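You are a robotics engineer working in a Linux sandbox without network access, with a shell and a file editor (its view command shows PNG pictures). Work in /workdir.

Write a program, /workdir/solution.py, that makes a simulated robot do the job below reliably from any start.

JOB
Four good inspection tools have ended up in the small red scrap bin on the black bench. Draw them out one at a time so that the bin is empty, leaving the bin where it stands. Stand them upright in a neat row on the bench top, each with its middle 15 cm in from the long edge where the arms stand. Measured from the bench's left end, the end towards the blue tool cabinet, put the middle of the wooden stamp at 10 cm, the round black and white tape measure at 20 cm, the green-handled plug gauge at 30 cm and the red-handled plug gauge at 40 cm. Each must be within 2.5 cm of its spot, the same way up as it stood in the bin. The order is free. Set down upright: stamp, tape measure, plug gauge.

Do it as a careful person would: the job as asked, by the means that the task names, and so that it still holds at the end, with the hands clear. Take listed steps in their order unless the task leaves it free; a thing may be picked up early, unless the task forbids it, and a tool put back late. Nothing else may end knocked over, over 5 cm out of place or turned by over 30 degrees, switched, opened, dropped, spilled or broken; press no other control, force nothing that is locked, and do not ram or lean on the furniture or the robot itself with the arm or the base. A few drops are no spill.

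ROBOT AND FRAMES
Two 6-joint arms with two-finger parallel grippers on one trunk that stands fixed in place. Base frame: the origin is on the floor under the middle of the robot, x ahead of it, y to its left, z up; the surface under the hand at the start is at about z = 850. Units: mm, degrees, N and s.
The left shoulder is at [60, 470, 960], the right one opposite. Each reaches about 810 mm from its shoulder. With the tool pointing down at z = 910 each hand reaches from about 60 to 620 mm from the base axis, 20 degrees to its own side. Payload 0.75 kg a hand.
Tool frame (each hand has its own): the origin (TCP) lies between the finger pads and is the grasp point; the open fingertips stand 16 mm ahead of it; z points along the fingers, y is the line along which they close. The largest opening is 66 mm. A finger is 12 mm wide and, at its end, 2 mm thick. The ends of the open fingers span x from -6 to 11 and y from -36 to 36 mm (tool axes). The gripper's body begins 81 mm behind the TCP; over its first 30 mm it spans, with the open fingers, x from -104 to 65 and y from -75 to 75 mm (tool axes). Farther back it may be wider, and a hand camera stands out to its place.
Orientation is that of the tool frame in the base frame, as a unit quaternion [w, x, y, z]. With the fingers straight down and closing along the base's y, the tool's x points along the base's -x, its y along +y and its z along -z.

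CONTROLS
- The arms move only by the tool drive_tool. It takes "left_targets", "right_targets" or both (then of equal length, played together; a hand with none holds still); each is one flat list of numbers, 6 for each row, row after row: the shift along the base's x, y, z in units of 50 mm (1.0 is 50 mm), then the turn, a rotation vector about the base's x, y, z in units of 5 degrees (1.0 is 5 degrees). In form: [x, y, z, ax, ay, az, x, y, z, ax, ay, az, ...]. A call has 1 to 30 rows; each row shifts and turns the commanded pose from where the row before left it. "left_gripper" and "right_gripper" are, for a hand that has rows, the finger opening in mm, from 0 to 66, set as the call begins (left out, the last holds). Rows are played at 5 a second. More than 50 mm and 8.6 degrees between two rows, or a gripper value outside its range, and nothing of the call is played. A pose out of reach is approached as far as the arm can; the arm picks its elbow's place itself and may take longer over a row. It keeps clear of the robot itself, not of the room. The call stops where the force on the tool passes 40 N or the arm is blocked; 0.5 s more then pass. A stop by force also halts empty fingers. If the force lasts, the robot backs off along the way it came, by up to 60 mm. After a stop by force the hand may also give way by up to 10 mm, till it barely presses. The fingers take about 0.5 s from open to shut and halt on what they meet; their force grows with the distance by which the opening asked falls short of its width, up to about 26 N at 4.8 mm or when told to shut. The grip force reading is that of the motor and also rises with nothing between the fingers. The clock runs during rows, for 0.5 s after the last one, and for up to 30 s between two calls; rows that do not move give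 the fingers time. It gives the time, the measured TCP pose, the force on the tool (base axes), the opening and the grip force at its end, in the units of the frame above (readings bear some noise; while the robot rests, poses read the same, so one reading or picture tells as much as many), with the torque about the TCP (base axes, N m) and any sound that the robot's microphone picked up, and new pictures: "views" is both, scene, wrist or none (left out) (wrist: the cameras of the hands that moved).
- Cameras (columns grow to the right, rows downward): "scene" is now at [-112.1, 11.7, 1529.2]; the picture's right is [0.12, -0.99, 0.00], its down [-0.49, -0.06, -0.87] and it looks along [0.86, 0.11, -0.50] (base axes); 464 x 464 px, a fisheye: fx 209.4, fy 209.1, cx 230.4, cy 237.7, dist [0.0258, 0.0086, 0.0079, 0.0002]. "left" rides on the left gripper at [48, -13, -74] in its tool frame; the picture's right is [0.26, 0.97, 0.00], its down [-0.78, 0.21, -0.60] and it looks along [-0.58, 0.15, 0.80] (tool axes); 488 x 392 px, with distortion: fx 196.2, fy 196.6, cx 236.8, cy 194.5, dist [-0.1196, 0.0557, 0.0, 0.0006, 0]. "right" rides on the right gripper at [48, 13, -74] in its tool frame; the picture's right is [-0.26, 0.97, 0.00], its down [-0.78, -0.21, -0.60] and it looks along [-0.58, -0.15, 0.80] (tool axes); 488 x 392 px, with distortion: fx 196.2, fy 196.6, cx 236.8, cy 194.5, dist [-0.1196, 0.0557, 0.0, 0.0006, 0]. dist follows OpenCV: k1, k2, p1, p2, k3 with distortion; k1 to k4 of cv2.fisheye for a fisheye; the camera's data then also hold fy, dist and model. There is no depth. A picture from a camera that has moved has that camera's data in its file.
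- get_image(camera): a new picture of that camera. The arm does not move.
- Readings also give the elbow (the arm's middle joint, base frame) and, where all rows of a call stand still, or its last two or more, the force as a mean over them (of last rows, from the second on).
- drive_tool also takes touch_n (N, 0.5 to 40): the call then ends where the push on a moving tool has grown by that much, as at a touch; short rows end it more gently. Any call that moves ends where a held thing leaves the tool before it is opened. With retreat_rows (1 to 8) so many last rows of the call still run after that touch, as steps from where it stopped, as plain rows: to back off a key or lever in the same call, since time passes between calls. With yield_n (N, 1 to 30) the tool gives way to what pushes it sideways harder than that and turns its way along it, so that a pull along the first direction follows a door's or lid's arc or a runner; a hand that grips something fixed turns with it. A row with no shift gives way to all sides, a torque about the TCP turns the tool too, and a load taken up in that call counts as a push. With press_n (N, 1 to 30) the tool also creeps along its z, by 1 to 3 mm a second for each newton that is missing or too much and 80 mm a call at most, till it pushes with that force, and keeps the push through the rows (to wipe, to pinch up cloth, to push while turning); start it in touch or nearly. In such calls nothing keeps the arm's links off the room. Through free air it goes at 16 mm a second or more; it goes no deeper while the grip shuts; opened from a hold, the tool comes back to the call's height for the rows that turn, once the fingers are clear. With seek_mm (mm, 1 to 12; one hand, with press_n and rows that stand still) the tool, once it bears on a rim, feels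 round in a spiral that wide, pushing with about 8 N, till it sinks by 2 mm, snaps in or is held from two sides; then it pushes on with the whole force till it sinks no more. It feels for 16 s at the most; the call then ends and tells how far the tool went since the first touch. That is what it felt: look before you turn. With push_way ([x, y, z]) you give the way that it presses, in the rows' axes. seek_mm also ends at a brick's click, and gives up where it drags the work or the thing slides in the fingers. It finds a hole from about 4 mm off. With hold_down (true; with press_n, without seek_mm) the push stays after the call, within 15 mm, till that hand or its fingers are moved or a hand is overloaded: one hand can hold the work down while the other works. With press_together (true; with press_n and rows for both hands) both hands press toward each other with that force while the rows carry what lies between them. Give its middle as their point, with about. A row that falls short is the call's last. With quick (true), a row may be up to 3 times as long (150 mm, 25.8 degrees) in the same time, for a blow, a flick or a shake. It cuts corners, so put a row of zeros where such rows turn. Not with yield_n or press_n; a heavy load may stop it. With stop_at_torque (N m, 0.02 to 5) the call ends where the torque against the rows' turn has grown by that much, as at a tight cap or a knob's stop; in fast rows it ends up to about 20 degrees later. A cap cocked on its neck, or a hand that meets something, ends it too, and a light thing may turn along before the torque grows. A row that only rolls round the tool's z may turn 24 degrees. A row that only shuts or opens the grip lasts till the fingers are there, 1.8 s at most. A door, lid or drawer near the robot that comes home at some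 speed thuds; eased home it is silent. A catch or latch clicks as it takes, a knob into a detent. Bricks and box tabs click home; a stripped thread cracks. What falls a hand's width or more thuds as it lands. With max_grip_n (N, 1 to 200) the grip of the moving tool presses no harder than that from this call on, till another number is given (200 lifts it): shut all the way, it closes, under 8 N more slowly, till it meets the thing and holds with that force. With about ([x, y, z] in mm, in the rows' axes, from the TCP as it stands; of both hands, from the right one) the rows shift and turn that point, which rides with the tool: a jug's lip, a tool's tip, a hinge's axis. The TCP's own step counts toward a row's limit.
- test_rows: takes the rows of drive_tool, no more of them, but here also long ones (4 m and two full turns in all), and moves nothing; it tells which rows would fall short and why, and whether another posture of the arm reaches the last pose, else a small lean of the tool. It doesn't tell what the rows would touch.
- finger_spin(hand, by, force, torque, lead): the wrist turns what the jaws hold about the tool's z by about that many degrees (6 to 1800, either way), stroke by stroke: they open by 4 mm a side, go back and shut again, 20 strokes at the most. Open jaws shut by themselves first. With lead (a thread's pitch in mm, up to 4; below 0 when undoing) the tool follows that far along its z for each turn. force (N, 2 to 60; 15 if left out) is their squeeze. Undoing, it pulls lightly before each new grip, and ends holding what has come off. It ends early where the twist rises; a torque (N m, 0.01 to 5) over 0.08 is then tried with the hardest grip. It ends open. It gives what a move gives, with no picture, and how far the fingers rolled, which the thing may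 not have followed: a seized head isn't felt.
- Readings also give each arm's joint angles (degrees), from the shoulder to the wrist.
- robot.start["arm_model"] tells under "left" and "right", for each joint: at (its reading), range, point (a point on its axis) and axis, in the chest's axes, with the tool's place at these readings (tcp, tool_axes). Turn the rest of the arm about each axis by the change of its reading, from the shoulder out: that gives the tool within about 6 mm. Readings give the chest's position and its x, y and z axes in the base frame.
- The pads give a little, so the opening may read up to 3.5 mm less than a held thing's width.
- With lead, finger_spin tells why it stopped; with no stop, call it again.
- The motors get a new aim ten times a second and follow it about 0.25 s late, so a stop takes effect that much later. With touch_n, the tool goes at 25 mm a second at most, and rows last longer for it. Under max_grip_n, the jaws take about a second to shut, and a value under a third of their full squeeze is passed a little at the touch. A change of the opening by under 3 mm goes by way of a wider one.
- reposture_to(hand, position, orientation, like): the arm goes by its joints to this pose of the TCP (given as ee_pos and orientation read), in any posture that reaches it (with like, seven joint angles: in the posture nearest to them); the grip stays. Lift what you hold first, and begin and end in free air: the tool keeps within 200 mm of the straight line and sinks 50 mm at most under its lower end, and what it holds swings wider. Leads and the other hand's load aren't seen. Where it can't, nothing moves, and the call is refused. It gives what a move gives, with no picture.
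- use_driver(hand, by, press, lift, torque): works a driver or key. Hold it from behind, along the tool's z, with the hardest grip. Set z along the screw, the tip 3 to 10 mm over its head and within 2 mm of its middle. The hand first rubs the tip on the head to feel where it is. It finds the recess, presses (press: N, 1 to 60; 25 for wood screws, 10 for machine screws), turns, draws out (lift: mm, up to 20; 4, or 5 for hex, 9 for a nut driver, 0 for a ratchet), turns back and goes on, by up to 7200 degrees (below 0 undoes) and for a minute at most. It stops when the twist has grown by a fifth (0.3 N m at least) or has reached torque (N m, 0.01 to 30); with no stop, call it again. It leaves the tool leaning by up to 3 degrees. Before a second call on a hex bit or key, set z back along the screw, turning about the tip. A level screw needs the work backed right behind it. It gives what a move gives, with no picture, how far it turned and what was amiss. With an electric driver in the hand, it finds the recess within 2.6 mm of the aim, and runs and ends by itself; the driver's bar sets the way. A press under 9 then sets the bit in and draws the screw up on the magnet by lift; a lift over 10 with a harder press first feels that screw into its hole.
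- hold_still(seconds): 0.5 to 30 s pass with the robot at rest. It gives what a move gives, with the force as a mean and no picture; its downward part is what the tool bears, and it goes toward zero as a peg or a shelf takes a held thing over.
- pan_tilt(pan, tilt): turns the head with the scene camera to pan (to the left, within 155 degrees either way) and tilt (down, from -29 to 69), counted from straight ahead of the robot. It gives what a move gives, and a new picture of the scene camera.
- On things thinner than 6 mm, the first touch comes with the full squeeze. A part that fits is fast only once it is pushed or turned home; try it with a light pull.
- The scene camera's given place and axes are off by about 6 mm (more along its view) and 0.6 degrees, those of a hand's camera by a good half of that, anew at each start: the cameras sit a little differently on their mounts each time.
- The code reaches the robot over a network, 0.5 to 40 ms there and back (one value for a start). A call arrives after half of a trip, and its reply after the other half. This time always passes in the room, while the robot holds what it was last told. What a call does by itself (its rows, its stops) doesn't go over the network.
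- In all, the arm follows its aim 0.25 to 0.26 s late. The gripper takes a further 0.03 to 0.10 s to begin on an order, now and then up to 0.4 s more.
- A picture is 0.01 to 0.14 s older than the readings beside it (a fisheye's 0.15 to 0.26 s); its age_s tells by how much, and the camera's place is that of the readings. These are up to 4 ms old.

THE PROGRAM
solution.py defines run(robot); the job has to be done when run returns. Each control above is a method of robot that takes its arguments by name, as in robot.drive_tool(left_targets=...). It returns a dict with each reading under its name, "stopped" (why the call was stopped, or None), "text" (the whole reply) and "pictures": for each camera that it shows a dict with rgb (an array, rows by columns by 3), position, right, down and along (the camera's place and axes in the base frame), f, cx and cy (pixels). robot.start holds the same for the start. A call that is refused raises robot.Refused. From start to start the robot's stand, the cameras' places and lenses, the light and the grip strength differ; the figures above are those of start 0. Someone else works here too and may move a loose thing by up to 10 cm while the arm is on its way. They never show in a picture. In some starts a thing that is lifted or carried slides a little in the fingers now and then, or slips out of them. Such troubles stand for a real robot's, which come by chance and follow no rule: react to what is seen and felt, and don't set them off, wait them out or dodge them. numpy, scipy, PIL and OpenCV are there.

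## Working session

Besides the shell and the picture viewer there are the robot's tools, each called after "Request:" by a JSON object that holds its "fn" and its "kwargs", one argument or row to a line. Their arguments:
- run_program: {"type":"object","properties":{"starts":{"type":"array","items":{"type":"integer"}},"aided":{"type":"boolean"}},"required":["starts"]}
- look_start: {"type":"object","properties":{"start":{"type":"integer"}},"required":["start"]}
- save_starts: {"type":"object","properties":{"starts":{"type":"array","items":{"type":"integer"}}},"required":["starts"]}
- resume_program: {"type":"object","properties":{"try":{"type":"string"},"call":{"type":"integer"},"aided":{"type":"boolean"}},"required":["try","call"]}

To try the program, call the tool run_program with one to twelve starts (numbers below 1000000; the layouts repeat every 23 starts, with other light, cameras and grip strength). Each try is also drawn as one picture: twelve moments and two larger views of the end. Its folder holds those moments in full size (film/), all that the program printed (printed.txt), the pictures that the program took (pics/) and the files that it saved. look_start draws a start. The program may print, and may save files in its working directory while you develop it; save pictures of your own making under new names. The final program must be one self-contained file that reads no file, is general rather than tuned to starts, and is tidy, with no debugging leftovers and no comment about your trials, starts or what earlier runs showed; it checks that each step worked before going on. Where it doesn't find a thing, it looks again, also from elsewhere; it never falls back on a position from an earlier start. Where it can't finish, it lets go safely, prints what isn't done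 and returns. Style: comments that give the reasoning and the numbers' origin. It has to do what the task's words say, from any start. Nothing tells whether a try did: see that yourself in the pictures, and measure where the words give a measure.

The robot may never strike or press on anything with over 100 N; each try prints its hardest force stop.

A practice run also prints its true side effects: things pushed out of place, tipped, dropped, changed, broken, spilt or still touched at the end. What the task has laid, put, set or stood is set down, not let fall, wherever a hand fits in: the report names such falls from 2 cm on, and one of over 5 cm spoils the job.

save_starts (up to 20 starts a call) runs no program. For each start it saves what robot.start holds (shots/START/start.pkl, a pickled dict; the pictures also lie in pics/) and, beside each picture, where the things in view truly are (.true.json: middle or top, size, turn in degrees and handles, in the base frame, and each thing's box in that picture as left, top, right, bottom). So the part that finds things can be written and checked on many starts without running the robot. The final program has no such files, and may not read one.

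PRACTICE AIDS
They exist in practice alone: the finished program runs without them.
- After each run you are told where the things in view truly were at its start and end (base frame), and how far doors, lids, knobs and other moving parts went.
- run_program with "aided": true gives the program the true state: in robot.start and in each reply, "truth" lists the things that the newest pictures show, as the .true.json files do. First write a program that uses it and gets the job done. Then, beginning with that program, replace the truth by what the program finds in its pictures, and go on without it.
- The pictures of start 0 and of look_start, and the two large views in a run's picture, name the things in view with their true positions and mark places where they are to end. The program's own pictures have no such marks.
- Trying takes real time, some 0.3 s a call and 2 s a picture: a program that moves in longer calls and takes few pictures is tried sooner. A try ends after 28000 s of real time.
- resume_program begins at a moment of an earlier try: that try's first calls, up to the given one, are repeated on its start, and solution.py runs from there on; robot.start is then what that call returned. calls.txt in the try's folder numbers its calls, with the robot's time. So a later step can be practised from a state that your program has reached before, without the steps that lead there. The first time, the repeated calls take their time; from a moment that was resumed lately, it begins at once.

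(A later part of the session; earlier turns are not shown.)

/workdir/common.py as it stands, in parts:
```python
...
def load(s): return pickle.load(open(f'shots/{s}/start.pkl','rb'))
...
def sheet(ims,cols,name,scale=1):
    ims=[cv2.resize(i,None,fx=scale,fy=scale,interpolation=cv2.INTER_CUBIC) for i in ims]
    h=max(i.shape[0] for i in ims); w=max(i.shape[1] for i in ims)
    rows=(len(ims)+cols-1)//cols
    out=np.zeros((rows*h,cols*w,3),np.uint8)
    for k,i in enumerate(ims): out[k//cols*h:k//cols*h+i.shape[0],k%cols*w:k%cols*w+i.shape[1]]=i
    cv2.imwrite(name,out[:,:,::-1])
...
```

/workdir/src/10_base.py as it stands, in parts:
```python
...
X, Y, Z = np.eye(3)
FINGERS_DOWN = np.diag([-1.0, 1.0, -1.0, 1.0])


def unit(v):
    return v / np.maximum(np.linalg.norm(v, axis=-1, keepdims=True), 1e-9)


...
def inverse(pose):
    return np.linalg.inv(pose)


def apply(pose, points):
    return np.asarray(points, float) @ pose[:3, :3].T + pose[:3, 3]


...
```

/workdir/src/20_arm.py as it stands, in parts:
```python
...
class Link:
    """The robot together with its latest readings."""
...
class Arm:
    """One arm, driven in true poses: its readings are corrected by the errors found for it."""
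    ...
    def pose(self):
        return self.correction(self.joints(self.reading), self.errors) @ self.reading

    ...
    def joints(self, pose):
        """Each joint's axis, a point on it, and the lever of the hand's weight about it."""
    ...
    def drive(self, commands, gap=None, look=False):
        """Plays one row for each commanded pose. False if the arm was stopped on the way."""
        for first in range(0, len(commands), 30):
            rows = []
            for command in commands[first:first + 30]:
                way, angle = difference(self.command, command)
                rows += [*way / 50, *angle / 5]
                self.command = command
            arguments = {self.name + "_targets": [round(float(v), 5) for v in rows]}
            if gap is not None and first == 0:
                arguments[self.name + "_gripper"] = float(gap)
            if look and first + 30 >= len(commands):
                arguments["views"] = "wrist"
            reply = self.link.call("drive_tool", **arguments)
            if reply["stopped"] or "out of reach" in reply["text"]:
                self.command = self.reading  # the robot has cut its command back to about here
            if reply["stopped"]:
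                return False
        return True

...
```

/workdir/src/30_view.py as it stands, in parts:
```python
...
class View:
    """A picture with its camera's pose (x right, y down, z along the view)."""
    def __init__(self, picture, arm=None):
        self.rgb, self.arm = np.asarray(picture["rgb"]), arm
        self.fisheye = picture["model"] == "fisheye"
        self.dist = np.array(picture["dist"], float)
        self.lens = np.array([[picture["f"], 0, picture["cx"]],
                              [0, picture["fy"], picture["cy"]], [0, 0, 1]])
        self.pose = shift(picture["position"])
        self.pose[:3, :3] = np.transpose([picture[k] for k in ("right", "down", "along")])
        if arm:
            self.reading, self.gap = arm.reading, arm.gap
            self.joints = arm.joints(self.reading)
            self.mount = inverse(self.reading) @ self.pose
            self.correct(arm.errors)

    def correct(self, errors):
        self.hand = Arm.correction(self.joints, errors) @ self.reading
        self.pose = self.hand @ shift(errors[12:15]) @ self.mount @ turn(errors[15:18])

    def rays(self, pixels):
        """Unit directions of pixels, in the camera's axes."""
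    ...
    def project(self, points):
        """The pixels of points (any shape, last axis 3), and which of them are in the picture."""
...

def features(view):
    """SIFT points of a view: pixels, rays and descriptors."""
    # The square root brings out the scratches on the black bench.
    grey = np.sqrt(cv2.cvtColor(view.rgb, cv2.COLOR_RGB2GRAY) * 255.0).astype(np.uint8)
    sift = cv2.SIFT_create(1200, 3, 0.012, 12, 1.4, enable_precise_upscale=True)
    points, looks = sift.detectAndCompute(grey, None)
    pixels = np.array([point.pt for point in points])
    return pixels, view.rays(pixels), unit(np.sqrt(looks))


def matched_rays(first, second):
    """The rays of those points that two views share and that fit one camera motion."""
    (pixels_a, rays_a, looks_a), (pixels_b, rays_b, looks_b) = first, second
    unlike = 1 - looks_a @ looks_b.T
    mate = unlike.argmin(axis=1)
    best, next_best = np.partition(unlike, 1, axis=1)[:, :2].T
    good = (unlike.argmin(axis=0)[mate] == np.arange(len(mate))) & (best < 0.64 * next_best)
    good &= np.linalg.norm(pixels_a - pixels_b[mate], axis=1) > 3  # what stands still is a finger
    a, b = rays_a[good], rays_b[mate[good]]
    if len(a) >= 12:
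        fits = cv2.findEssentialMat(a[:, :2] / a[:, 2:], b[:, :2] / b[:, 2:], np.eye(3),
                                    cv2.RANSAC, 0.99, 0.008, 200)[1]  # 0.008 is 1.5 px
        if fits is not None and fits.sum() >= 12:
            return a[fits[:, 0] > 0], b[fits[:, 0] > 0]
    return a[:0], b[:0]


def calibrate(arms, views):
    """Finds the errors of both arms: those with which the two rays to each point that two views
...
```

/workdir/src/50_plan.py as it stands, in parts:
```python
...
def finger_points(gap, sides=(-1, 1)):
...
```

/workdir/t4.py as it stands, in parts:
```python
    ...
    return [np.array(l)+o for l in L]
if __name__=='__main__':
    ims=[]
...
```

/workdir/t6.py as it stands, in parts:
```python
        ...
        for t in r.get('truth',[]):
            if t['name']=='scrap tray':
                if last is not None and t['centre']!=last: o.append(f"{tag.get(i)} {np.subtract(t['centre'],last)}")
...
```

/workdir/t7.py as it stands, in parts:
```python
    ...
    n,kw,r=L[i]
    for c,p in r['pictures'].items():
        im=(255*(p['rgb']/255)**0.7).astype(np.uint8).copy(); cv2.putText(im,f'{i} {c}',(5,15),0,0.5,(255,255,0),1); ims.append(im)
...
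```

View /workdir/v/a.png

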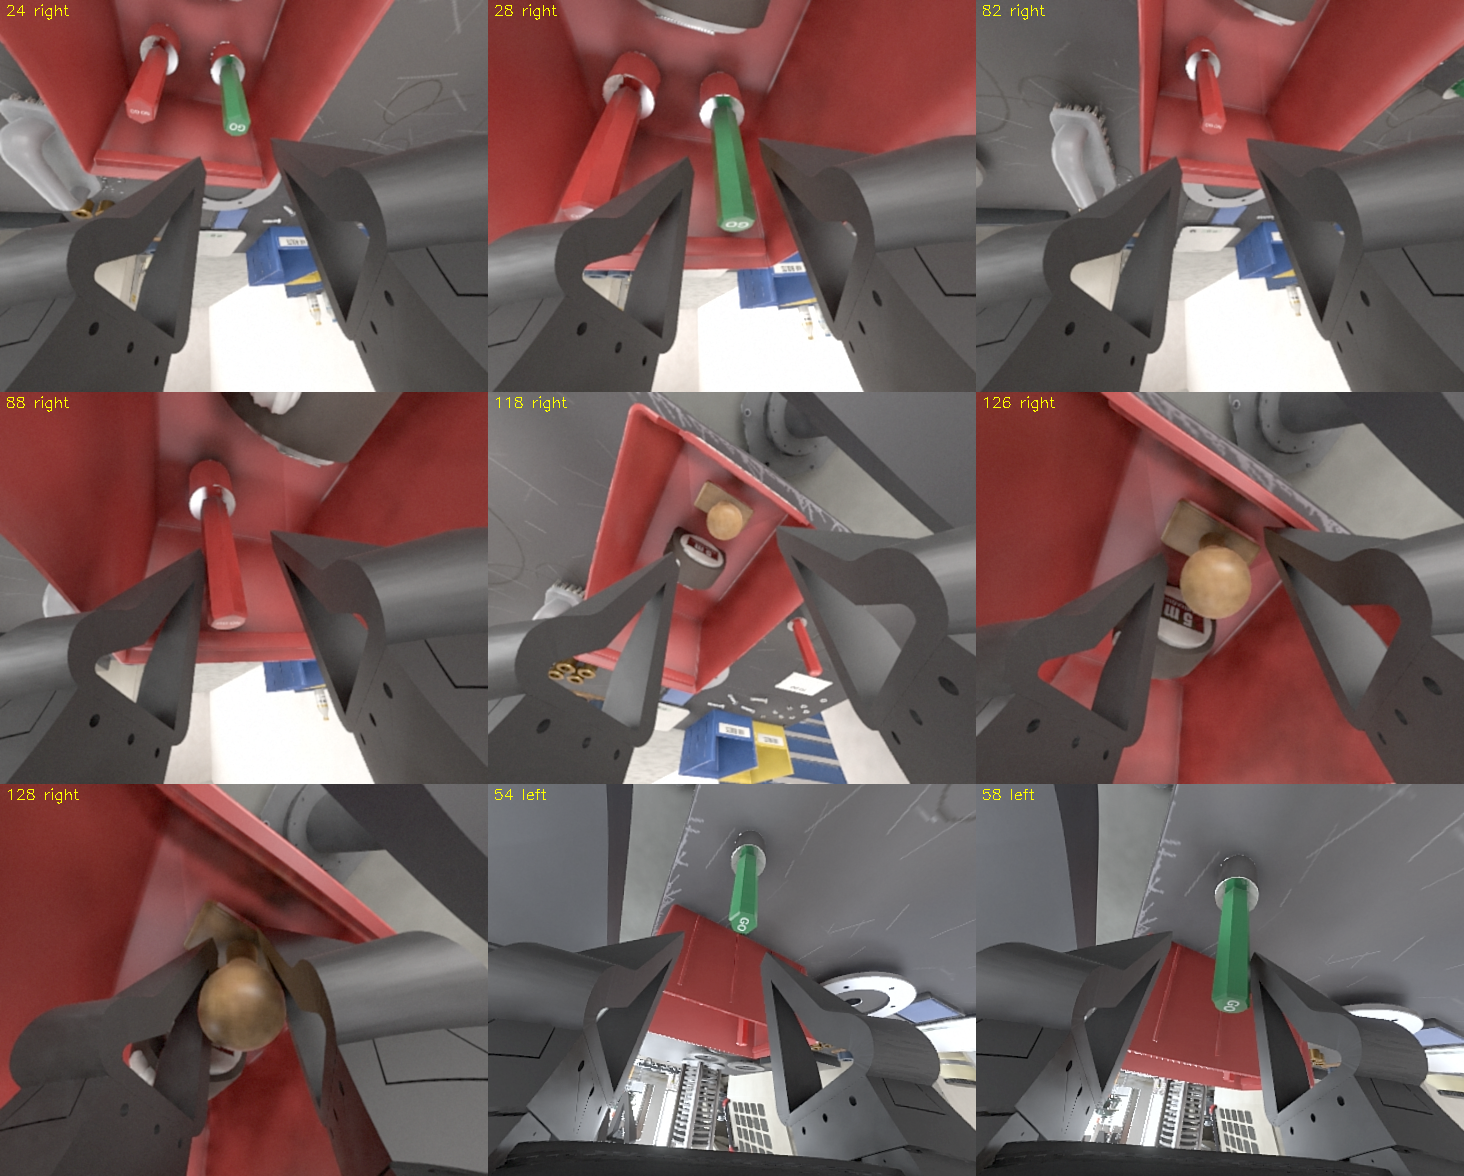

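View /workdir/runs/008_start2/film.png

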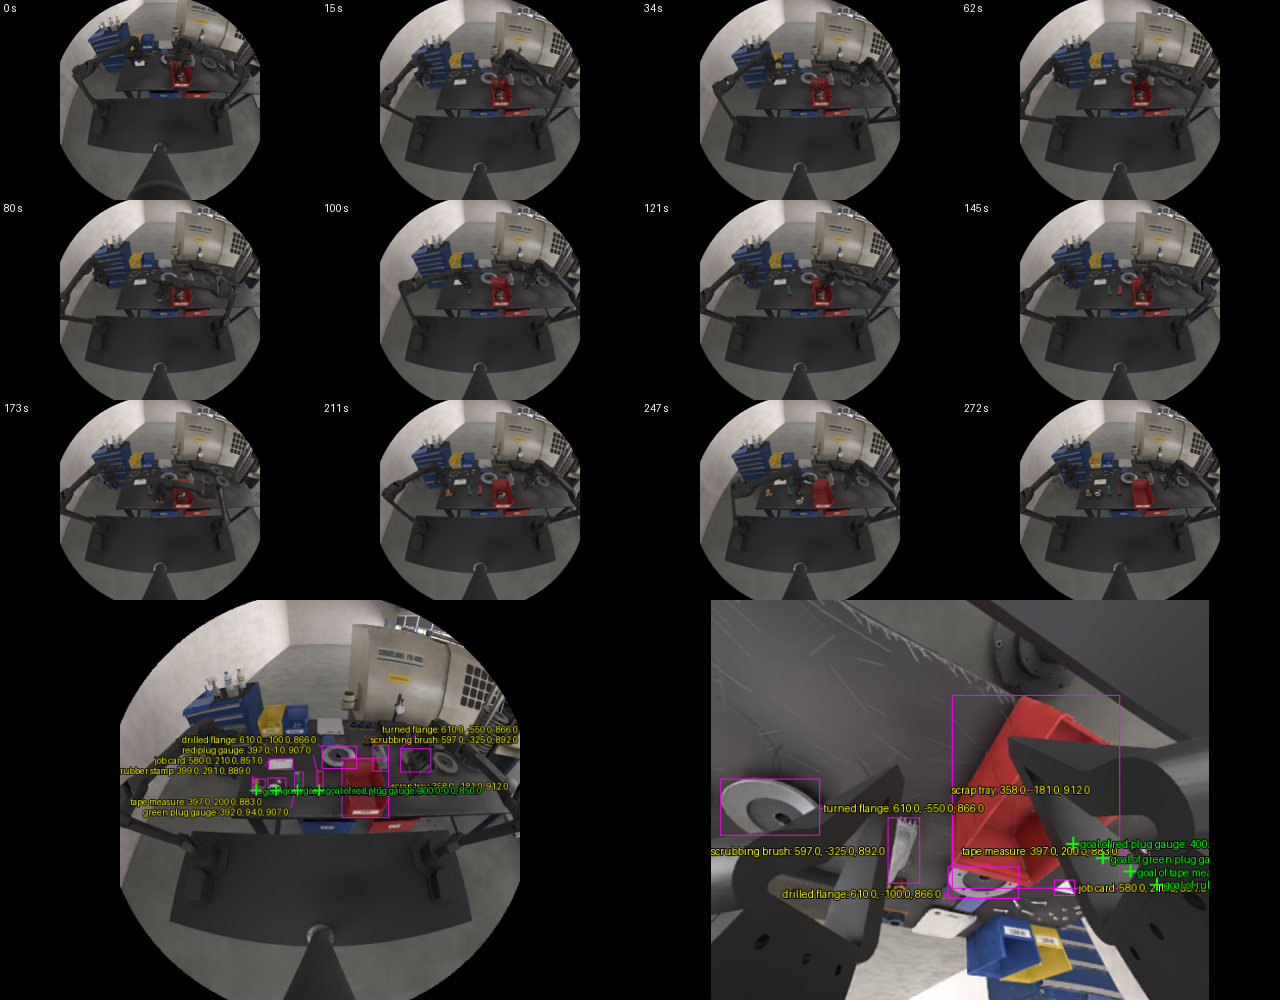

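```bash
cd /workdir && cat > off.py <<'E'
"""offline harness: replays a log into Views with cached calibration"""
import glob, os, pickle, sys, time, json
from common import sheet
for f in sorted(glob.glob('src/*.py')): exec(compile(open(f).read(), f, 'exec'), globals())
np.set_printoptions(precision=1,suppress=True,linewidth=200)
class Fake:
    def __init__(s,start): s.start=start
def replay(run, recal=False, ncal=18):
    L=pickle.load(open(f'runs/{run}/log.pkl','rb'))
    link=Link(Fake(L[0][2])); A={n:Arm(link,n) for n in('right','left')}
    tags={}
    if os.path.exists(f'runs/{run}/notes.txt'):
        for l in open(f'runs/{run}/notes.txt'):
            w=l.split()
            if w and w[0].isdigit(): tags.setdefault(int(w[0]),' '.join(w[1:3]))
    V=[];T={}
    for i,(n,kw,r) in enumerate(L):
        link.reply={**link.reply,**r}
        for t in r.get('truth',[]): T={**T,t['name']:t}
        for c,p in r.get('pictures',{}).items():
            v=View(p,A.get(c)); v.i=i; v.cam=c; v.tag=tags.get(i,''); v.T=T; v.seen={t['name'] for t in r.get('truth',[])}; v.call=n; V.append(v)
    S=[v for v in V if v.call=='drive_tool' and v.arm][:ncal]
    f=f'runs/{run}/err.pkl'
    if recal or not os.path.exists(f):
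        pts=calibrate(list(A.values()),S); pickle.dump(([a.errors for a in A.values()],pts),open(f,'wb'))
    E,pts=pickle.load(open(f,'rb'))
    for a,e in zip(A.values(),E): a.errors=e
    for v in V:
        if v.arm: v.correct(v.arm.errors)
    return L,A,V,S,pts
def dens(P): P=np.array(P,float); return np.vstack([np.linspace(a,b,8) for a,b in zip(P,P[1:])])
def draw(v,lines,S=3,dots=(),gamma=0.7,col=(0,255,255)):
    im=cv2.resize(v.rgb,None,fx=S,fy=S,interpolation=cv2.INTER_CUBIC); im=(255*(im/255)**gamma).astype(np.uint8)
    for l in lines:
        px,ok=v.project(dens(l))
        for a,b,o,p in zip(px,px[1:],ok,ok[1:]):
            if o and p: cv2.line(im,tuple(np.round(((a+.5)*S-.5)*16).astype(int)),tuple(np.round(((b+.5)*S-.5)*16).astype(int)),col,1,cv2.LINE_AA,4)
    if len(dots):
        px,ok=v.project(np.array(dots))
        for a in px[ok]: cv2.circle(im,tuple(np.round(((a+.5)*S-.5)*16).astype(int)),16,(255,255,0),-1,cv2.LINE_AA,4)
    return im
def label(im,t): im=np.ascontiguousarray(im); cv2.putText(im,t,(5,15),0,0.5,(255,255,0),1); return im
def rect(c,a,b): return np.array([[a,b,0],[a,-b,0],[-a,-b,0],[-a,b,0],[a,b,0]])+c
def circ(c,r,ax=2,n=24):
    a=np.linspace(0,2*np.pi,n+1); P=np.zeros((n+1,3)); P[:,(ax+1)%3]=r*np.sin(a); P[:,(ax+2)%3]=r*np.cos(a); return P+c
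RUNS=['007_start0']+[f'008_start{k}' for k in range(1,13)]
E
cat > t8.py <<'E'
from off import *
for run in RUNS[int(sys.argv[1])::2]:
    L,A,V,S,pts=replay(run)
    o=[]
    for v in V:
        if v.tag.startswith('lift') and v.arm:
            n=[k for k in v.T if k.startswith(v.tag.split()[1])][0]
            o.append(f"{v.cam[0]}{n[:2]} {apply(inverse(v.hand),v.T[n]['centre'])[1]:.0f}")
    z=pts[:,2]; z=z[(abs(z-850)<12)]
    print(run,A['right'].errors[[3,4,5,12,13,14]],A['left'].errors[[3,4,5,12,13,14]],o,len(pts),np.median(z).round(1))
E
(python3 t8.py 0 > /tmp/a.txt & python3 t8.py 1 > /tmp/b.txt; wait); cat /tmp/a.txt /tmp/b.txt
```

```text
007_start0 [ 0.6 -0.  -1.9 -3.1 -0.8  1.3] [-1.4 -0.3 -0.4 -3.  -0.2  4.8] [] 370 854.2
008_start2 [ 1.8 -3.5  3.  -3.  -0.7 -1.6] [ 1.7 -0.1 -1.6  5.5  1.  -6. ] ['rgr -1', 'lgr -10', 'rre 0', 'rru 4', 'lru -10', 'rta 9', 'lta -8'] 280 850.1
008_start4 [-0.8 -0.5  0.3 -0.   1.7 -2.5] [-2.  -0.2 -3.6  1.5  3.1 -2.7] ['rgr -0', 'lgr -4', 'rre 0', 'rru 1', 'lru -2', 'rta 1', 'lta -4'] 238 850.9
008_start6 [ 1.9 -0.8 -1.1  3.1  0.3 -2.2] [-1.6 -0.  -2.8 -3.6 -0.3 -0.8] ['rgr -1', 'lgr -3', 'rre -2', 'rru -1', 'lru -2', 'rta 1', 'lta -3'] 333 852.1
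008_start8 [-1.4  2.2  2.6  0.9  1.5  2.3] [ 0.8 -2.2 -0.8 -0.3 -1.3 -3.4] ['rgr 5', 'lgr -1', 'rre 5', 'rru 2', 'lru 2', 'rta -2', 'lta -2'] 264 851.8
008_start10 [ 0.2 -2.2 -1.3 -3.1 -1.1 -2.1] [ 0.4  0.3  0.1  4.4  2.1 -3.3] ['rgr -1', 'lgr -3', 'rre -1', 'rru 2', 'lru -4', 'rta 4', 'lta -2'] 656 849.3
008_start12 [ 0.6  1.5  3.3 -1.2  0.7  0.2] [ 2.2  0.  -1.5  5.  -1.1 -2.4] ['rgr 1', 'lgr 3', 'rre 1', 'rru -1', 'lru 3', 'rta -3', 'lta 4'] 243 849.6
008_start1 [ 0.7  0.6  4.  -1.2 -0.2  4.9] [ 5.8 -1.1  1.3  0.5  4.7 -3.4] ['rgr 7', 'lgr 4', 'rre 6', 'rru 5', 'lru 2', 'rta 5', 'lta 5'] 378 852.8
008_start3 [-1.5 -2.4 -1.2  2.   0.9 -3.8] [-2.5  0.2  1.2  2.8 -0.2 -3.4] ['rgr 1', 'lgr -4', 'rre 1', 'rru 3', 'lru -4', 'rta 6', 'lta -4'] 355 850.2
008_start5 [-0.8 -2.9 -4.2  2.5  0.3 -1.8] [ 1.1  0.2  1.7 -5.5  3.3  0.9] ['rgr -1', 'lgr -7', 'rre -1', 'rru 3', 'lru -7', 'rta 7', 'lta -7'] 452 853.2
008_start7 [ 0.3 -0.2 -1.8  1.4  1.1  0.9] [ 3.5 -1.5  0.2 -0.4  1.3 -1.3] ['rgr 1', 'lgr -4', 'rre 1', 'rru 0', 'lru -4', 'rta 1', 'lta -3'] 283 852.9
008_start9 [-3.4 -0.7  0.6  1.3 -0.8 -0. ] [ 1.5  0.   2.6 -1.  -2.2 -1.9] ['rgr 1', 'lgr -4', 'rre 3', 'rru 2', 'lru -3', 'rta 3', 'lta -4'] 363 851.2
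008_start11 [-0.8 -2.7 -0.2 -1.9  0.4  9.4] [ 1.5 -0.3  0.8  2.6  0.4 -2.4] ['rgr 3', 'lgr -4', 'rre 3', 'rru 6', 'lru -3', 'rta 7', 'lta -4'] 545 850.4
```

```bash
cd /workdir && cat > t9.py <<'E'
from off import *
def fl(gap):
    out=[]
    for s in(-1,1):
        for c in(1,2):
            out.append([[r[c],s*gap/2,r[0]] for r in FINGER]); out.append([[r[c],s*(gap/2+r[3]),r[0]] for r in FINGER])
        out.append([[-4,s*gap/2,16],[8,s*gap/2,16]])
    return out
ims=[]
for run,cam,idx in(('008_start2','left',(9,11)),('008_start1','right',(1,3)),('008_start5','left',(10,12))):
    L,A,V,S,pts=replay(run)
    for v in [S[idx[0]]]+[v for v in V if v.cam==cam and v.tag.startswith('hover gr')]:
        ims.append(label(draw(v,[apply(v.hand,l) for l in fl(v.gap)],2)[170:640],f'{run} {v.cam} {v.gap}'))
sheet(ims,2,'v/a.png')
E
python3 t9.py
```

```text
(no output)
```

View /workdir/v/a.png

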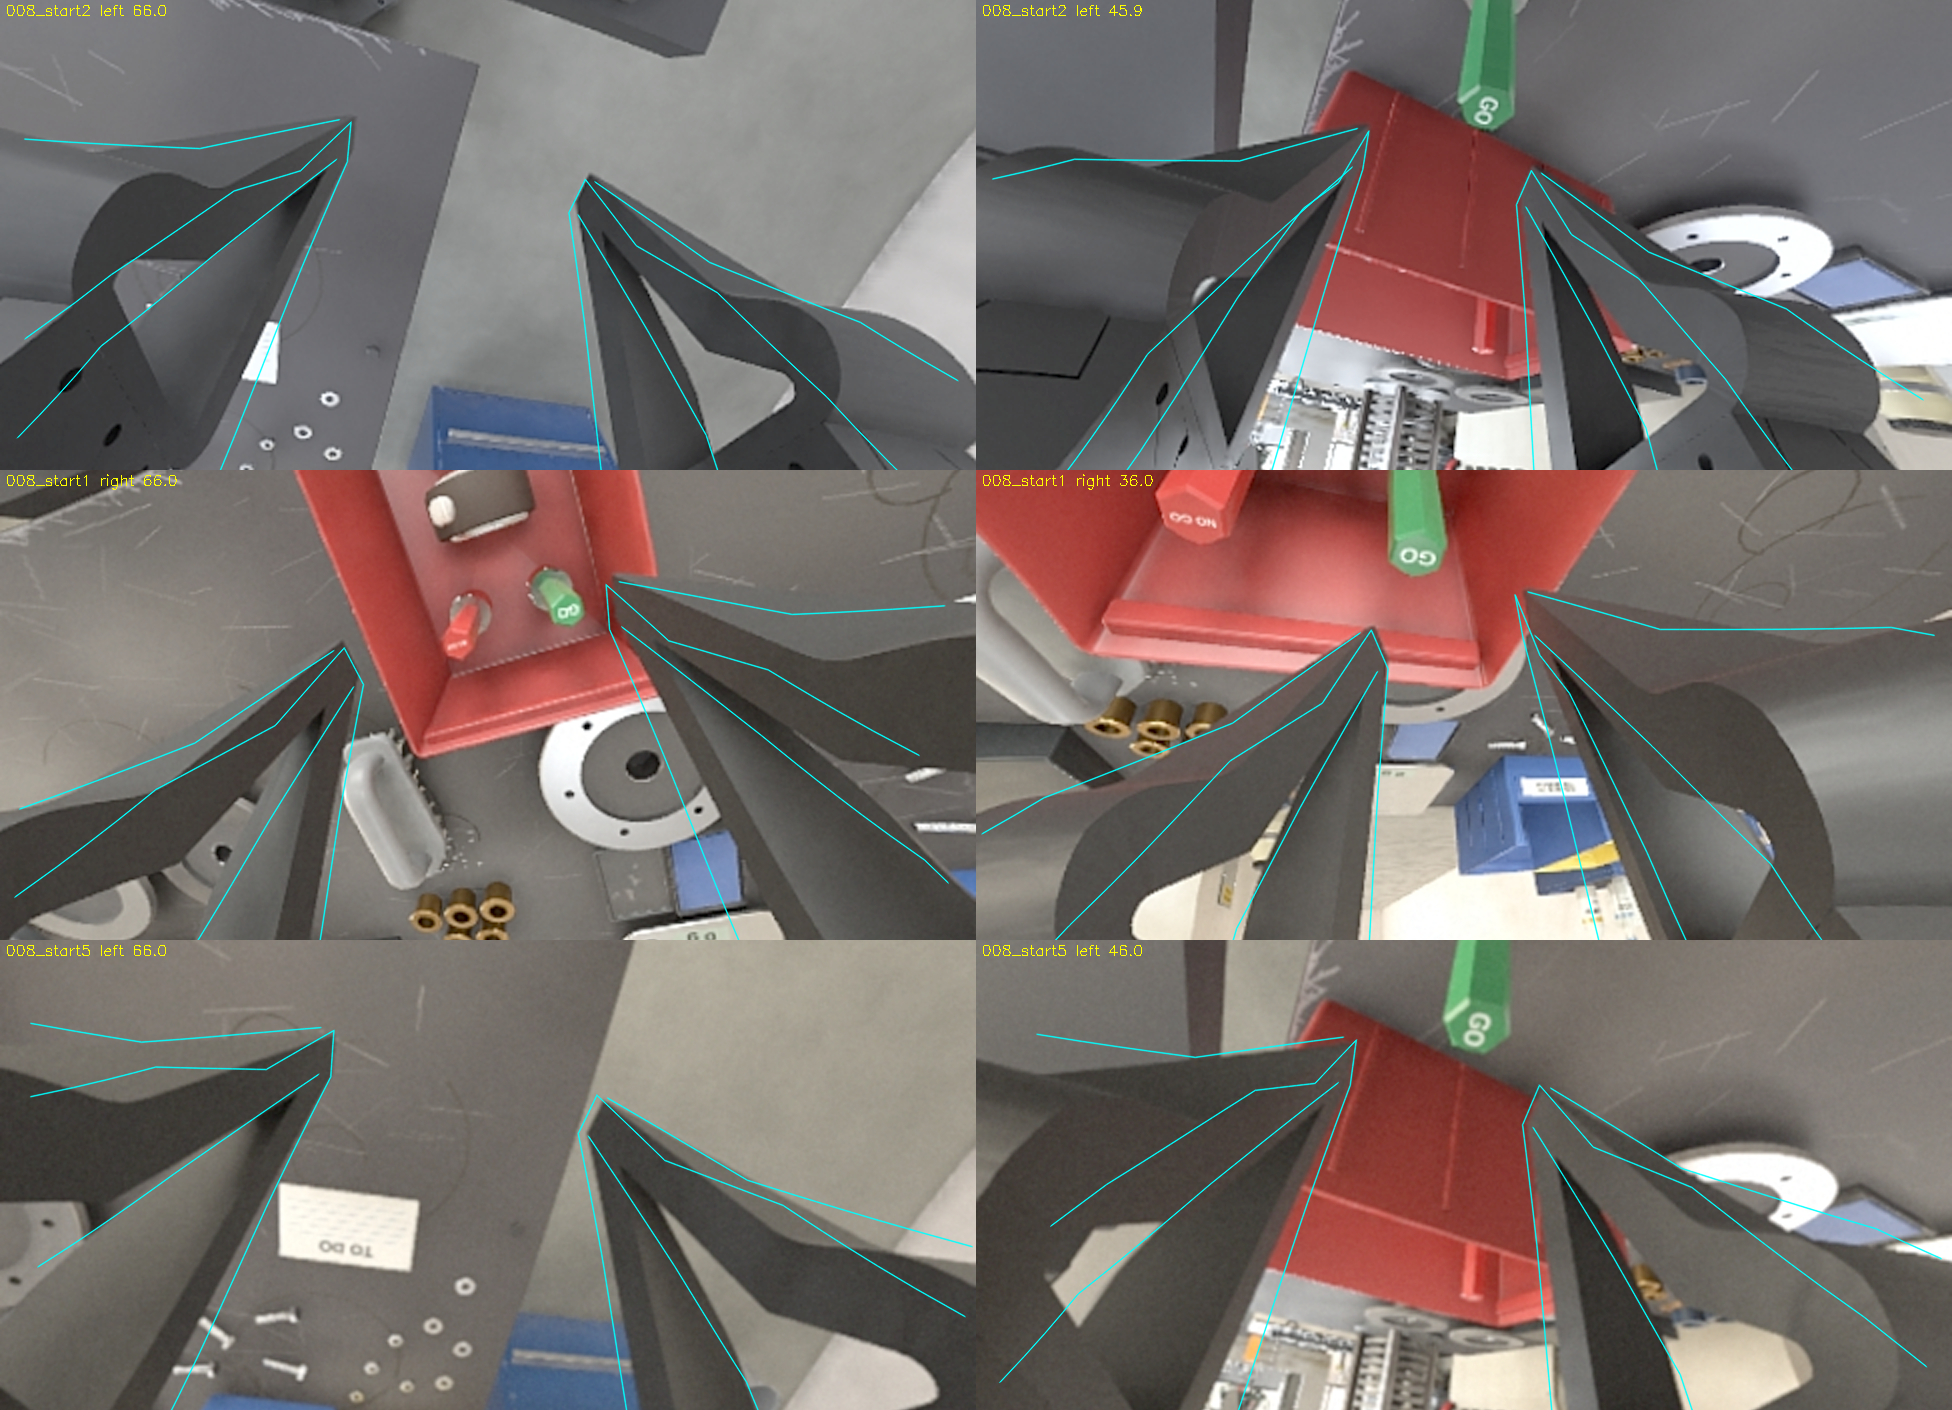

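```bash
cd /workdir && cat > t10.py <<'E'
from off import *
def yerr(V):
    o=[]
    for v in V:
        if v.tag[:4] in('lift','over') and v.arm and v.tag.split()[1]!='rubbe':
            v.correct(v.arm.errors)
            n=[k for k in v.T if k.startswith(v.tag.split()[1])][0]
            o.append((v.cam,apply(inverse(v.hand),v.T[n]['centre'])[1]))
    return [np.array([e for c,e in o if c==k]).round().astype(int) for k in('right','left')]
if __name__=='__main__':
  for run in ['008_start2','008_start1','008_start5','008_start11'][int(sys.argv[1])::2]:
    L,A,V,S,pts=replay(run)
    F=[features(v) for v in S]
    M=np.zeros((18,18),int)
    for i,j in itertools.combinations(range(18),2): M[i,j]=len(matched_rays(F[i],F[j])[0])
    print(run,'RR',M[:9,:9].sum(),'LL',M[9:,9:].sum(),'RL',M[:9,9:].sum(),[len(f[0]) for f in F])
    print(yerr(V),A['right'].errors[:3],A['left'].errors[:3])
    S2=S+[v for v in V if v.arm and (v.i==0 or v.tag.startswith('see'))]
    calibrate(list(A.values()),S2); print(len(S2),yerr(V),A['right'].errors[:3],A['left'].errors[:3])
E
(python3 t10.py 0 > /tmp/a.txt & python3 t10.py 1 > /tmp/b.txt; wait); cat /tmp/a.txt /tmp/b.txt
cat > t11.py <<'E'
from off import *
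L,A,V,S,pts=replay(sys.argv[1])
sheet([label(draw(v,[],1),str(k)) for k,v in enumerate(S)],5,'v/a.png',0.75)
E
python3 t11.py 008_start2
```

```text
008_start2 RR 521 LL 417 RL 95 [1200, 1200, 1200, 1200, 1200, 1200, 1200, 1200, 1201, 827, 910, 875, 1043, 949, 770, 1200, 1184, 819]
[array([-1,  2,  0,  3,  9,  8]), array([-10, -10,  -8,  -5])] [-0.   0.2  0.2] [ 0.3 -0.  -0.2]
27 [array([-2,  1, -1,  2,  8,  6]), array([-8, -9, -7, -5])] [ 0.1 -0.2  0.3] [ 0.2 -0.2 -0.1]
008_start5 RR 685 LL 493 RL 108 [1051, 988, 1079, 987, 1062, 873, 902, 980, 1200, 1094, 1101, 1013, 1200, 1200, 1101, 1200, 1200, 1175]
[array([-1,  1, -1,  1,  7,  5]), array([-7, -7, -7, -5])] [ 1.1  0.  -0.2] [ 0.2 -0.  -0.4]
27 [array([0, 2, 0, 2, 8, 6]), array([-8, -7, -7, -6])] [ 1.   0.2 -0.2] [ 0.3  0.1 -0.5]
008_start1 RR 367 LL 650 RL 71 [1200, 1200, 1200, 1200, 1200, 1200, 1197, 1200, 1200, 1142, 1200, 1201, 1200, 1200, 1201, 1200, 1200, 1175]
[array([7, 7, 6, 8, 5, 7]), array([4, 3, 5, 0])] [-1.3  0.9 -0. ] [-2.8  0.3 -0.2]
27 [array([ 8,  9,  8, 10,  4,  8]), array([5, 4, 6, 1])] [-1.6  0.8  0.4] [-3.   0.3 -0.3]
008_start11 RR 562 LL 548 RL 202 [860, 966, 929, 726, 885, 724, 753, 767, 995, 902, 1061, 868, 1054, 1200, 1048, 1200, 1201, 930]
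[array([3, 4, 3, 5, 7, 7]), array([-4, -4, -4, -4])] [0.3 0.5 0.2] [-0.2  0.5 -0.5]
27 [array([2, 3, 3, 4, 6, 6]), array([-4, -4, -4, -4])] [0.4 0.4 0.3] [-0.3  0.4 -0.5]
```

View /workdir/v/a.png

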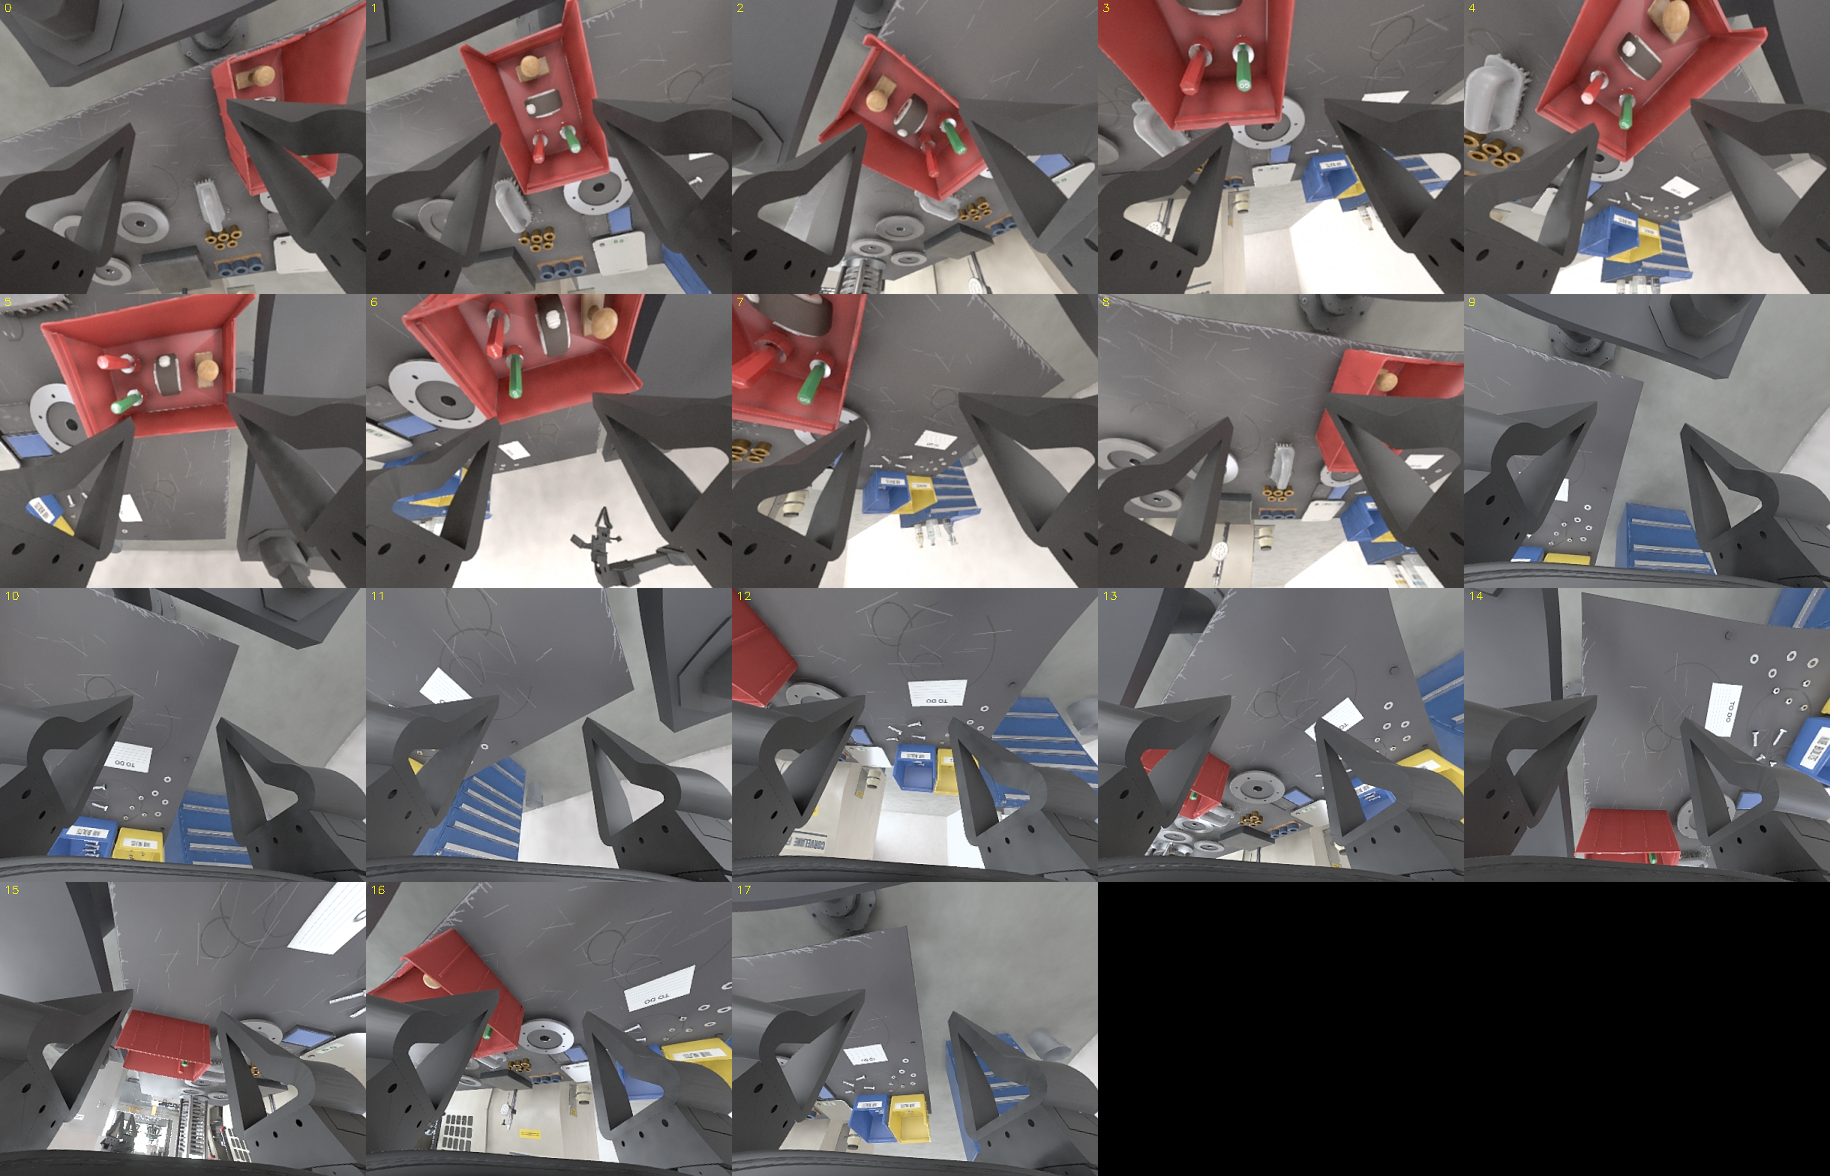

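```bash
cd /workdir && cat > t12.py <<'E'
import off
from off import *
from t10 import yerr
def fmask(v):
    m=np.full(v.rgb.shape[:2],255,np.uint8)
    for s in(-1,1):
        P=finger_points(v.gap,(s,)); px,ok=v.project(apply(v.hand,P))
        cv2.fillConvexPoly(m,cv2.convexHull(np.clip(px,-2000,2000).astype(np.int32)),0)
    return cv2.erode(m,np.ones((11,11)))
def feat(view,mode):
    grey = np.sqrt(cv2.cvtColor(view.rgb, cv2.COLOR_RGB2GRAY) * 255.0).astype(np.uint8)
    sift = cv2.SIFT_create(1000, 3, 0.008, 12, 1.4, enable_precise_upscale=True)
    m=fmask(view); PX=[];LK=[]
    if 'r' in mode:
        points, looks = sift.detectAndCompute(grey, m); PX.append(np.array([p.pt for p in points])); LK.append(looks)
    if 'o' in mode:
        st=1.5; ax=np.arange(-400,400,st); o=np.r_[view.pose[:2,3],850]
        G=np.stack([*np.meshgrid(ax,ax),np.zeros((len(ax),)*2)],-1)+o
        px,ok=view.project(G); px=px.astype(np.float32)
        im=cv2.remap(grey,px,None,cv2.INTER_CUBIC,borderMode=cv2.BORDER_REPLICATE); mm=cv2.erode(cv2.remap(m,px,None,0)*ok,np.ones((7,7)))
        points, looks = sift.detectAndCompute(im, mm)
        q=np.array([p.pt for p in points])*st-400
        PX.append(view.project(np.c_[q,0*q[:,0]]+o)[0]); LK.append(looks)
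    pixels=np.vstack(PX)
    return pixels, view.rays(pixels), unit(np.sqrt(np.vstack(LK)))
for run in ['008_start2','008_start1','008_start5','008_start11'][int(sys.argv[1])::2]:
    L,A,V,S,pts=replay(run)
    for mode in('r','o','ro'):
        for a in A.values(): a.errors*=0
        for v in S: v.correct(v.arm.errors)
        off.features=lambda v:feat(v,mode); t=time.time()
        pts=calibrate(list(A.values()),S); z=pts[:,2]; z=z[(abs(z-850)<12)]
        print(run,mode,len(pts),np.median(z).round(1),yerr(V),A['right'].errors[:3],A['left'].errors[:3],round(time.time()-t))
E
(python3 t12.py 0 > /tmp/a.txt & python3 t12.py 1 > /tmp/b.txt; wait); cat /tmp/a.txt /tmp/b.txt
```

```text
008_start2 r 229 850.3 [array([-2,  1,  0,  2,  9,  7]), array([ -9, -10,  -8,  -6])] [0.  0.1 0.2] [ 0.3 -0.  -0.3] 13
008_start2 o 393 850.2 [array([-2,  0, -1,  1,  9,  7]), array([-9, -9, -8, -5])] [0.1 0.  0.1] [ 0.3 -0.1 -0.3] 13
008_start2 ro 673 850.6 [array([-2,  1,  0,  2,  8,  7]), array([-9, -9, -8, -5])] [ 0.1 -0.1  0.3] [ 0.3 -0.1 -0.3] 23
008_start5 r 366 853.6 [array([-3, -1, -3, -1,  7,  4]), array([-6, -6, -5, -5])] [ 1.3 -0.1 -0.3] [ 0.   0.1 -0.4] 15
008_start5 o 560 852.8 [array([-1,  1, -1,  1,  7,  5]), array([-7, -7, -7, -6])] [ 1.   0.1 -0.1] [ 0.1  0.4 -0.4] 11
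008_start5 ro 924 852.3 [array([ 0,  1, -1,  1,  7,  5]), array([-7, -7, -7, -6])] [ 1.  0. -0.] [ 0.2  0.3 -0.6] 22
008_start1 r 287 852.1 [array([5, 5, 4, 5, 3, 4]), array([ 9,  8, 10,  3])] [-1.   0.4  0. ] [-3.5  0.2 -0.1] 13
008_start1 o 351 851.3 [array([2, 2, 2, 2, 0, 1]), array([ 0, -1,  1, -2])] [-0.7  0.2  0.2] [-2.4  0.1 -0.2] 12
008_start1 ro 620 848.7 [array([2, 2, 1, 2, 0, 1]), array([-1, -2,  0, -2])] [-0.7  0.5  0.2] [-2.3  0.7 -0.3] 23
008_start11 r 425 849.8 [array([3, 4, 3, 5, 7, 7]), array([-4, -5, -5, -4])] [0.3 0.4 0.2] [-0.2  0.3 -0.2] 15
008_start11 o 430 852.2 [array([3, 4, 3, 5, 6, 6]), array([-2, -3, -3, -3])] [0.3 0.2 0.3] [-0.5 -0.2 -0.3] 10
008_start11 ro 901 849.7 [array([3, 4, 3, 4, 6, 6]), array([-3, -4, -3, -3])] [0.4 0.2 0.5] [-0.3  0.4 -0.3] 21
```

```bash
cd /workdir && python3 - <<'E'
s=open('src/30_view.py').read()
s=s.replace('''        if arm:
            self.reading, self.gap = arm.reading, arm.gap
            self.joints = arm.joints(self.reading)
            self.mount = inverse(self.reading) @ self.pose
            self.correct(arm.errors)
''','''        self.layers = np.dstack([cv2.GaussianBlur(self.rgb.astype(np.float32), (0, 0), 0.6),
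                                 np.ones(self.rgb.shape[:2], np.float32)])
        if arm:
            self.reading, self.gap = arm.reading, arm.gap
            self.joints = arm.joints(self.reading)
            self.mount = inverse(self.reading) @ self.pose
            self.correct(arm.errors)
            free = np.ones(self.rgb.shape[:2], np.uint8)
            for side in (-1, 1):
                outline = self.project(apply(self.hand, finger_points(arm.gap, [side])))[0]
                cv2.fillConvexPoly(free, cv2.convexHull(outline.astype(np.int32)), 0)
            self.layers[..., 3] = free
''')
a=s.index('def features(view)'); b=s.index('def matched_rays')
s=s[:a].rstrip()+'''

    def sample(self, points):
        """The colours at points (any shape), and which of the points no finger hides."""
        pixels, inside = self.project(points)
        count = inside.size
        flat = np.zeros((count // 1000 + 1, 1000, 2), np.float32)  # remap takes no long rows
        flat.reshape(-1, 2)[:count] = pixels.reshape(-1, 2)
        values = cv2.remap(self.layers, flat, None, cv2.INTER_LINEAR, None, cv2.BORDER_REPLICATE)
        values = values.reshape(-1, 4)[:count].reshape(*inside.shape, 4)
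        return values[..., :3], inside & (values[..., 3] > 0.99)


def features(view):
    """SIFT points of a view: pixels, rays and descriptors. They are sought in the picture, and
    again in the picture laid flat on the bench, where a scratch looks alike from all sides."""
    sift = cv2.SIFT_create(1000, 3, 0.008, 12, 1.4, enable_precise_upscale=True)

    def detect(rgb, free):
        # The square root brings out the scratches on the black bench.
        grey = np.sqrt(rgb.mean(axis=2) * 255).astype(np.uint8)
        points, looks = sift.detectAndCompute(grey, cv2.erode(np.uint8(free), np.ones((11, 11))))
        return np.reshape([p.pt for p in points], (-1, 2)), looks if points else np.zeros((0, 128))

    def on_bench(cells):
        flat = view.pose[:2, 3] + (cells - 270) * 1.5
        return np.concatenate([flat, np.full_like(flat[..., :1], BENCH_HEIGHT)], axis=-1)

    pixels, looks = detect(view.rgb, view.layers[..., 3])
    cells, more_looks = detect(*view.sample(on_bench(np.indices((540, 540)).T)))
    pixels = np.vstack([pixels, view.project(on_bench(cells))[0]])
    return pixels, view.rays(pixels), unit(np.sqrt(np.float32(np.vstack([looks, more_looks]))))


'''+s[b:]
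open('src/30_view.py','w').write(s)
s=open('src/10_base.py').read()
s=s.replace("FINGERS_DOWN = np.diag([-1.0, 1.0, -1.0, 1.0])\n","FINGERS_DOWN = np.diag([-1.0, 1.0, -1.0, 1.0])\nBENCH_HEIGHT = 850.0  # as the task gives it; the pictures tell it more closely\n")
open('src/10_base.py','w').write(s)
E
sed -i 's/replay(run)$/replay(run,True)/' t8.py
(python3 t8.py 0 > /tmp/a.txt & python3 t8.py 1 > /tmp/b.txt; wait); cat /tmp/a.txt /tmp/b.txt | sed 's/\[[^]]*\] \[[^]]*\]//'
cat > t13.py <<'E'
from off import *
def crop(v,c,lines,R=45,S=4,size=400):
    px=v.project(np.array([c],float))[0][0]; d=np.linalg.norm(c-v.pose[:3,3]); r=int(R*215/d*S)
    im=draw(v,lines,S); im=cv2.copyMakeBorder(im,r,r,r,r,cv2.BORDER_CONSTANT); u,w=np.clip(px*S,0,[487*S,391*S]).astype(int)
    return cv2.resize(im[w:w+2*r,u:u+2*r],(size,size),interpolation=cv2.INTER_AREA)
if __name__=='__main__':
    L,A,V,S,pts=replay('008_start12')
    c=np.r_[S[0].T['scrap tray']['centre'][:2],850]
    lines=[rect(c,117.5,75),rect(c+[0,0,125],117.5,75),rect(c+[0,0,65],117.5,75)]
    vs=[S[0],S[1],S[2],S[5],S[8],S[14],S[15],S[16]]+[v for v in V if v.tag in('hover tape','at rubbe')]
    sheet([crop(v,c+[-50,0,60],lines,130,3,480) for v in vs],4,'v/a.png')
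E
python3 t13.py
```

```text
007_start0  [] 961 851.6
008_start2  ['rgr -2', 'lgr -9', 'rre -0', 'rru 4', 'lru -10', 'rta 8', 'lta -8'] 1026 851.2
008_start4  ['rgr -1', 'lgr -3', 'rre 0', 'rru 1', 'lru -2', 'rta 1', 'lta -3'] 723 847.9
008_start6  ['rgr -0', 'lgr -4', 'rre -1', 'rru -0', 'lru -3', 'rta 2', 'lta -4'] 766 849.0
008_start8  ['rgr 5', 'lgr -0', 'rre 5', 'rru 2', 'lru 2', 'rta -3', 'lta -1'] 693 850.7
008_start10  ['rgr -1', 'lgr -3', 'rre -1', 'rru 2', 'lru -3', 'rta 4', 'lta -2'] 1467 848.3
008_start12  ['rgr 1', 'lgr 3', 'rre 1', 'rru -2', 'lru 3', 'rta -3', 'lta 4'] 524 847.5
008_start1  ['rgr 2', 'lgr -0', 'rre 2', 'rru 1', 'lru -2', 'rta 1', 'lta 1'] 914 848.7
008_start3  ['rgr 0', 'lgr -3', 'rre 1', 'rru 3', 'lru -3', 'rta 6', 'lta -3'] 623 847.9
008_start5  ['rgr -0', 'lgr -8', 'rre -0', 'rru 3', 'lru -7', 'rta 8', 'lta -7'] 941 852.5
008_start7  ['rgr 1', 'lgr -3', 'rre 2', 'rru 1', 'lru -3', 'rta 0', 'lta -3'] 796 849.5
008_start9  ['rgr 2', 'lgr -4', 'rre 3', 'rru 2', 'lru -4', 'rta 3', 'lta -4'] 688 850.7
008_start11  ['rgr 2', 'lgr -2', 'rre 3', 'rru 5', 'lru -3', 'rta 6', 'lta -3'] 920 850.2
```

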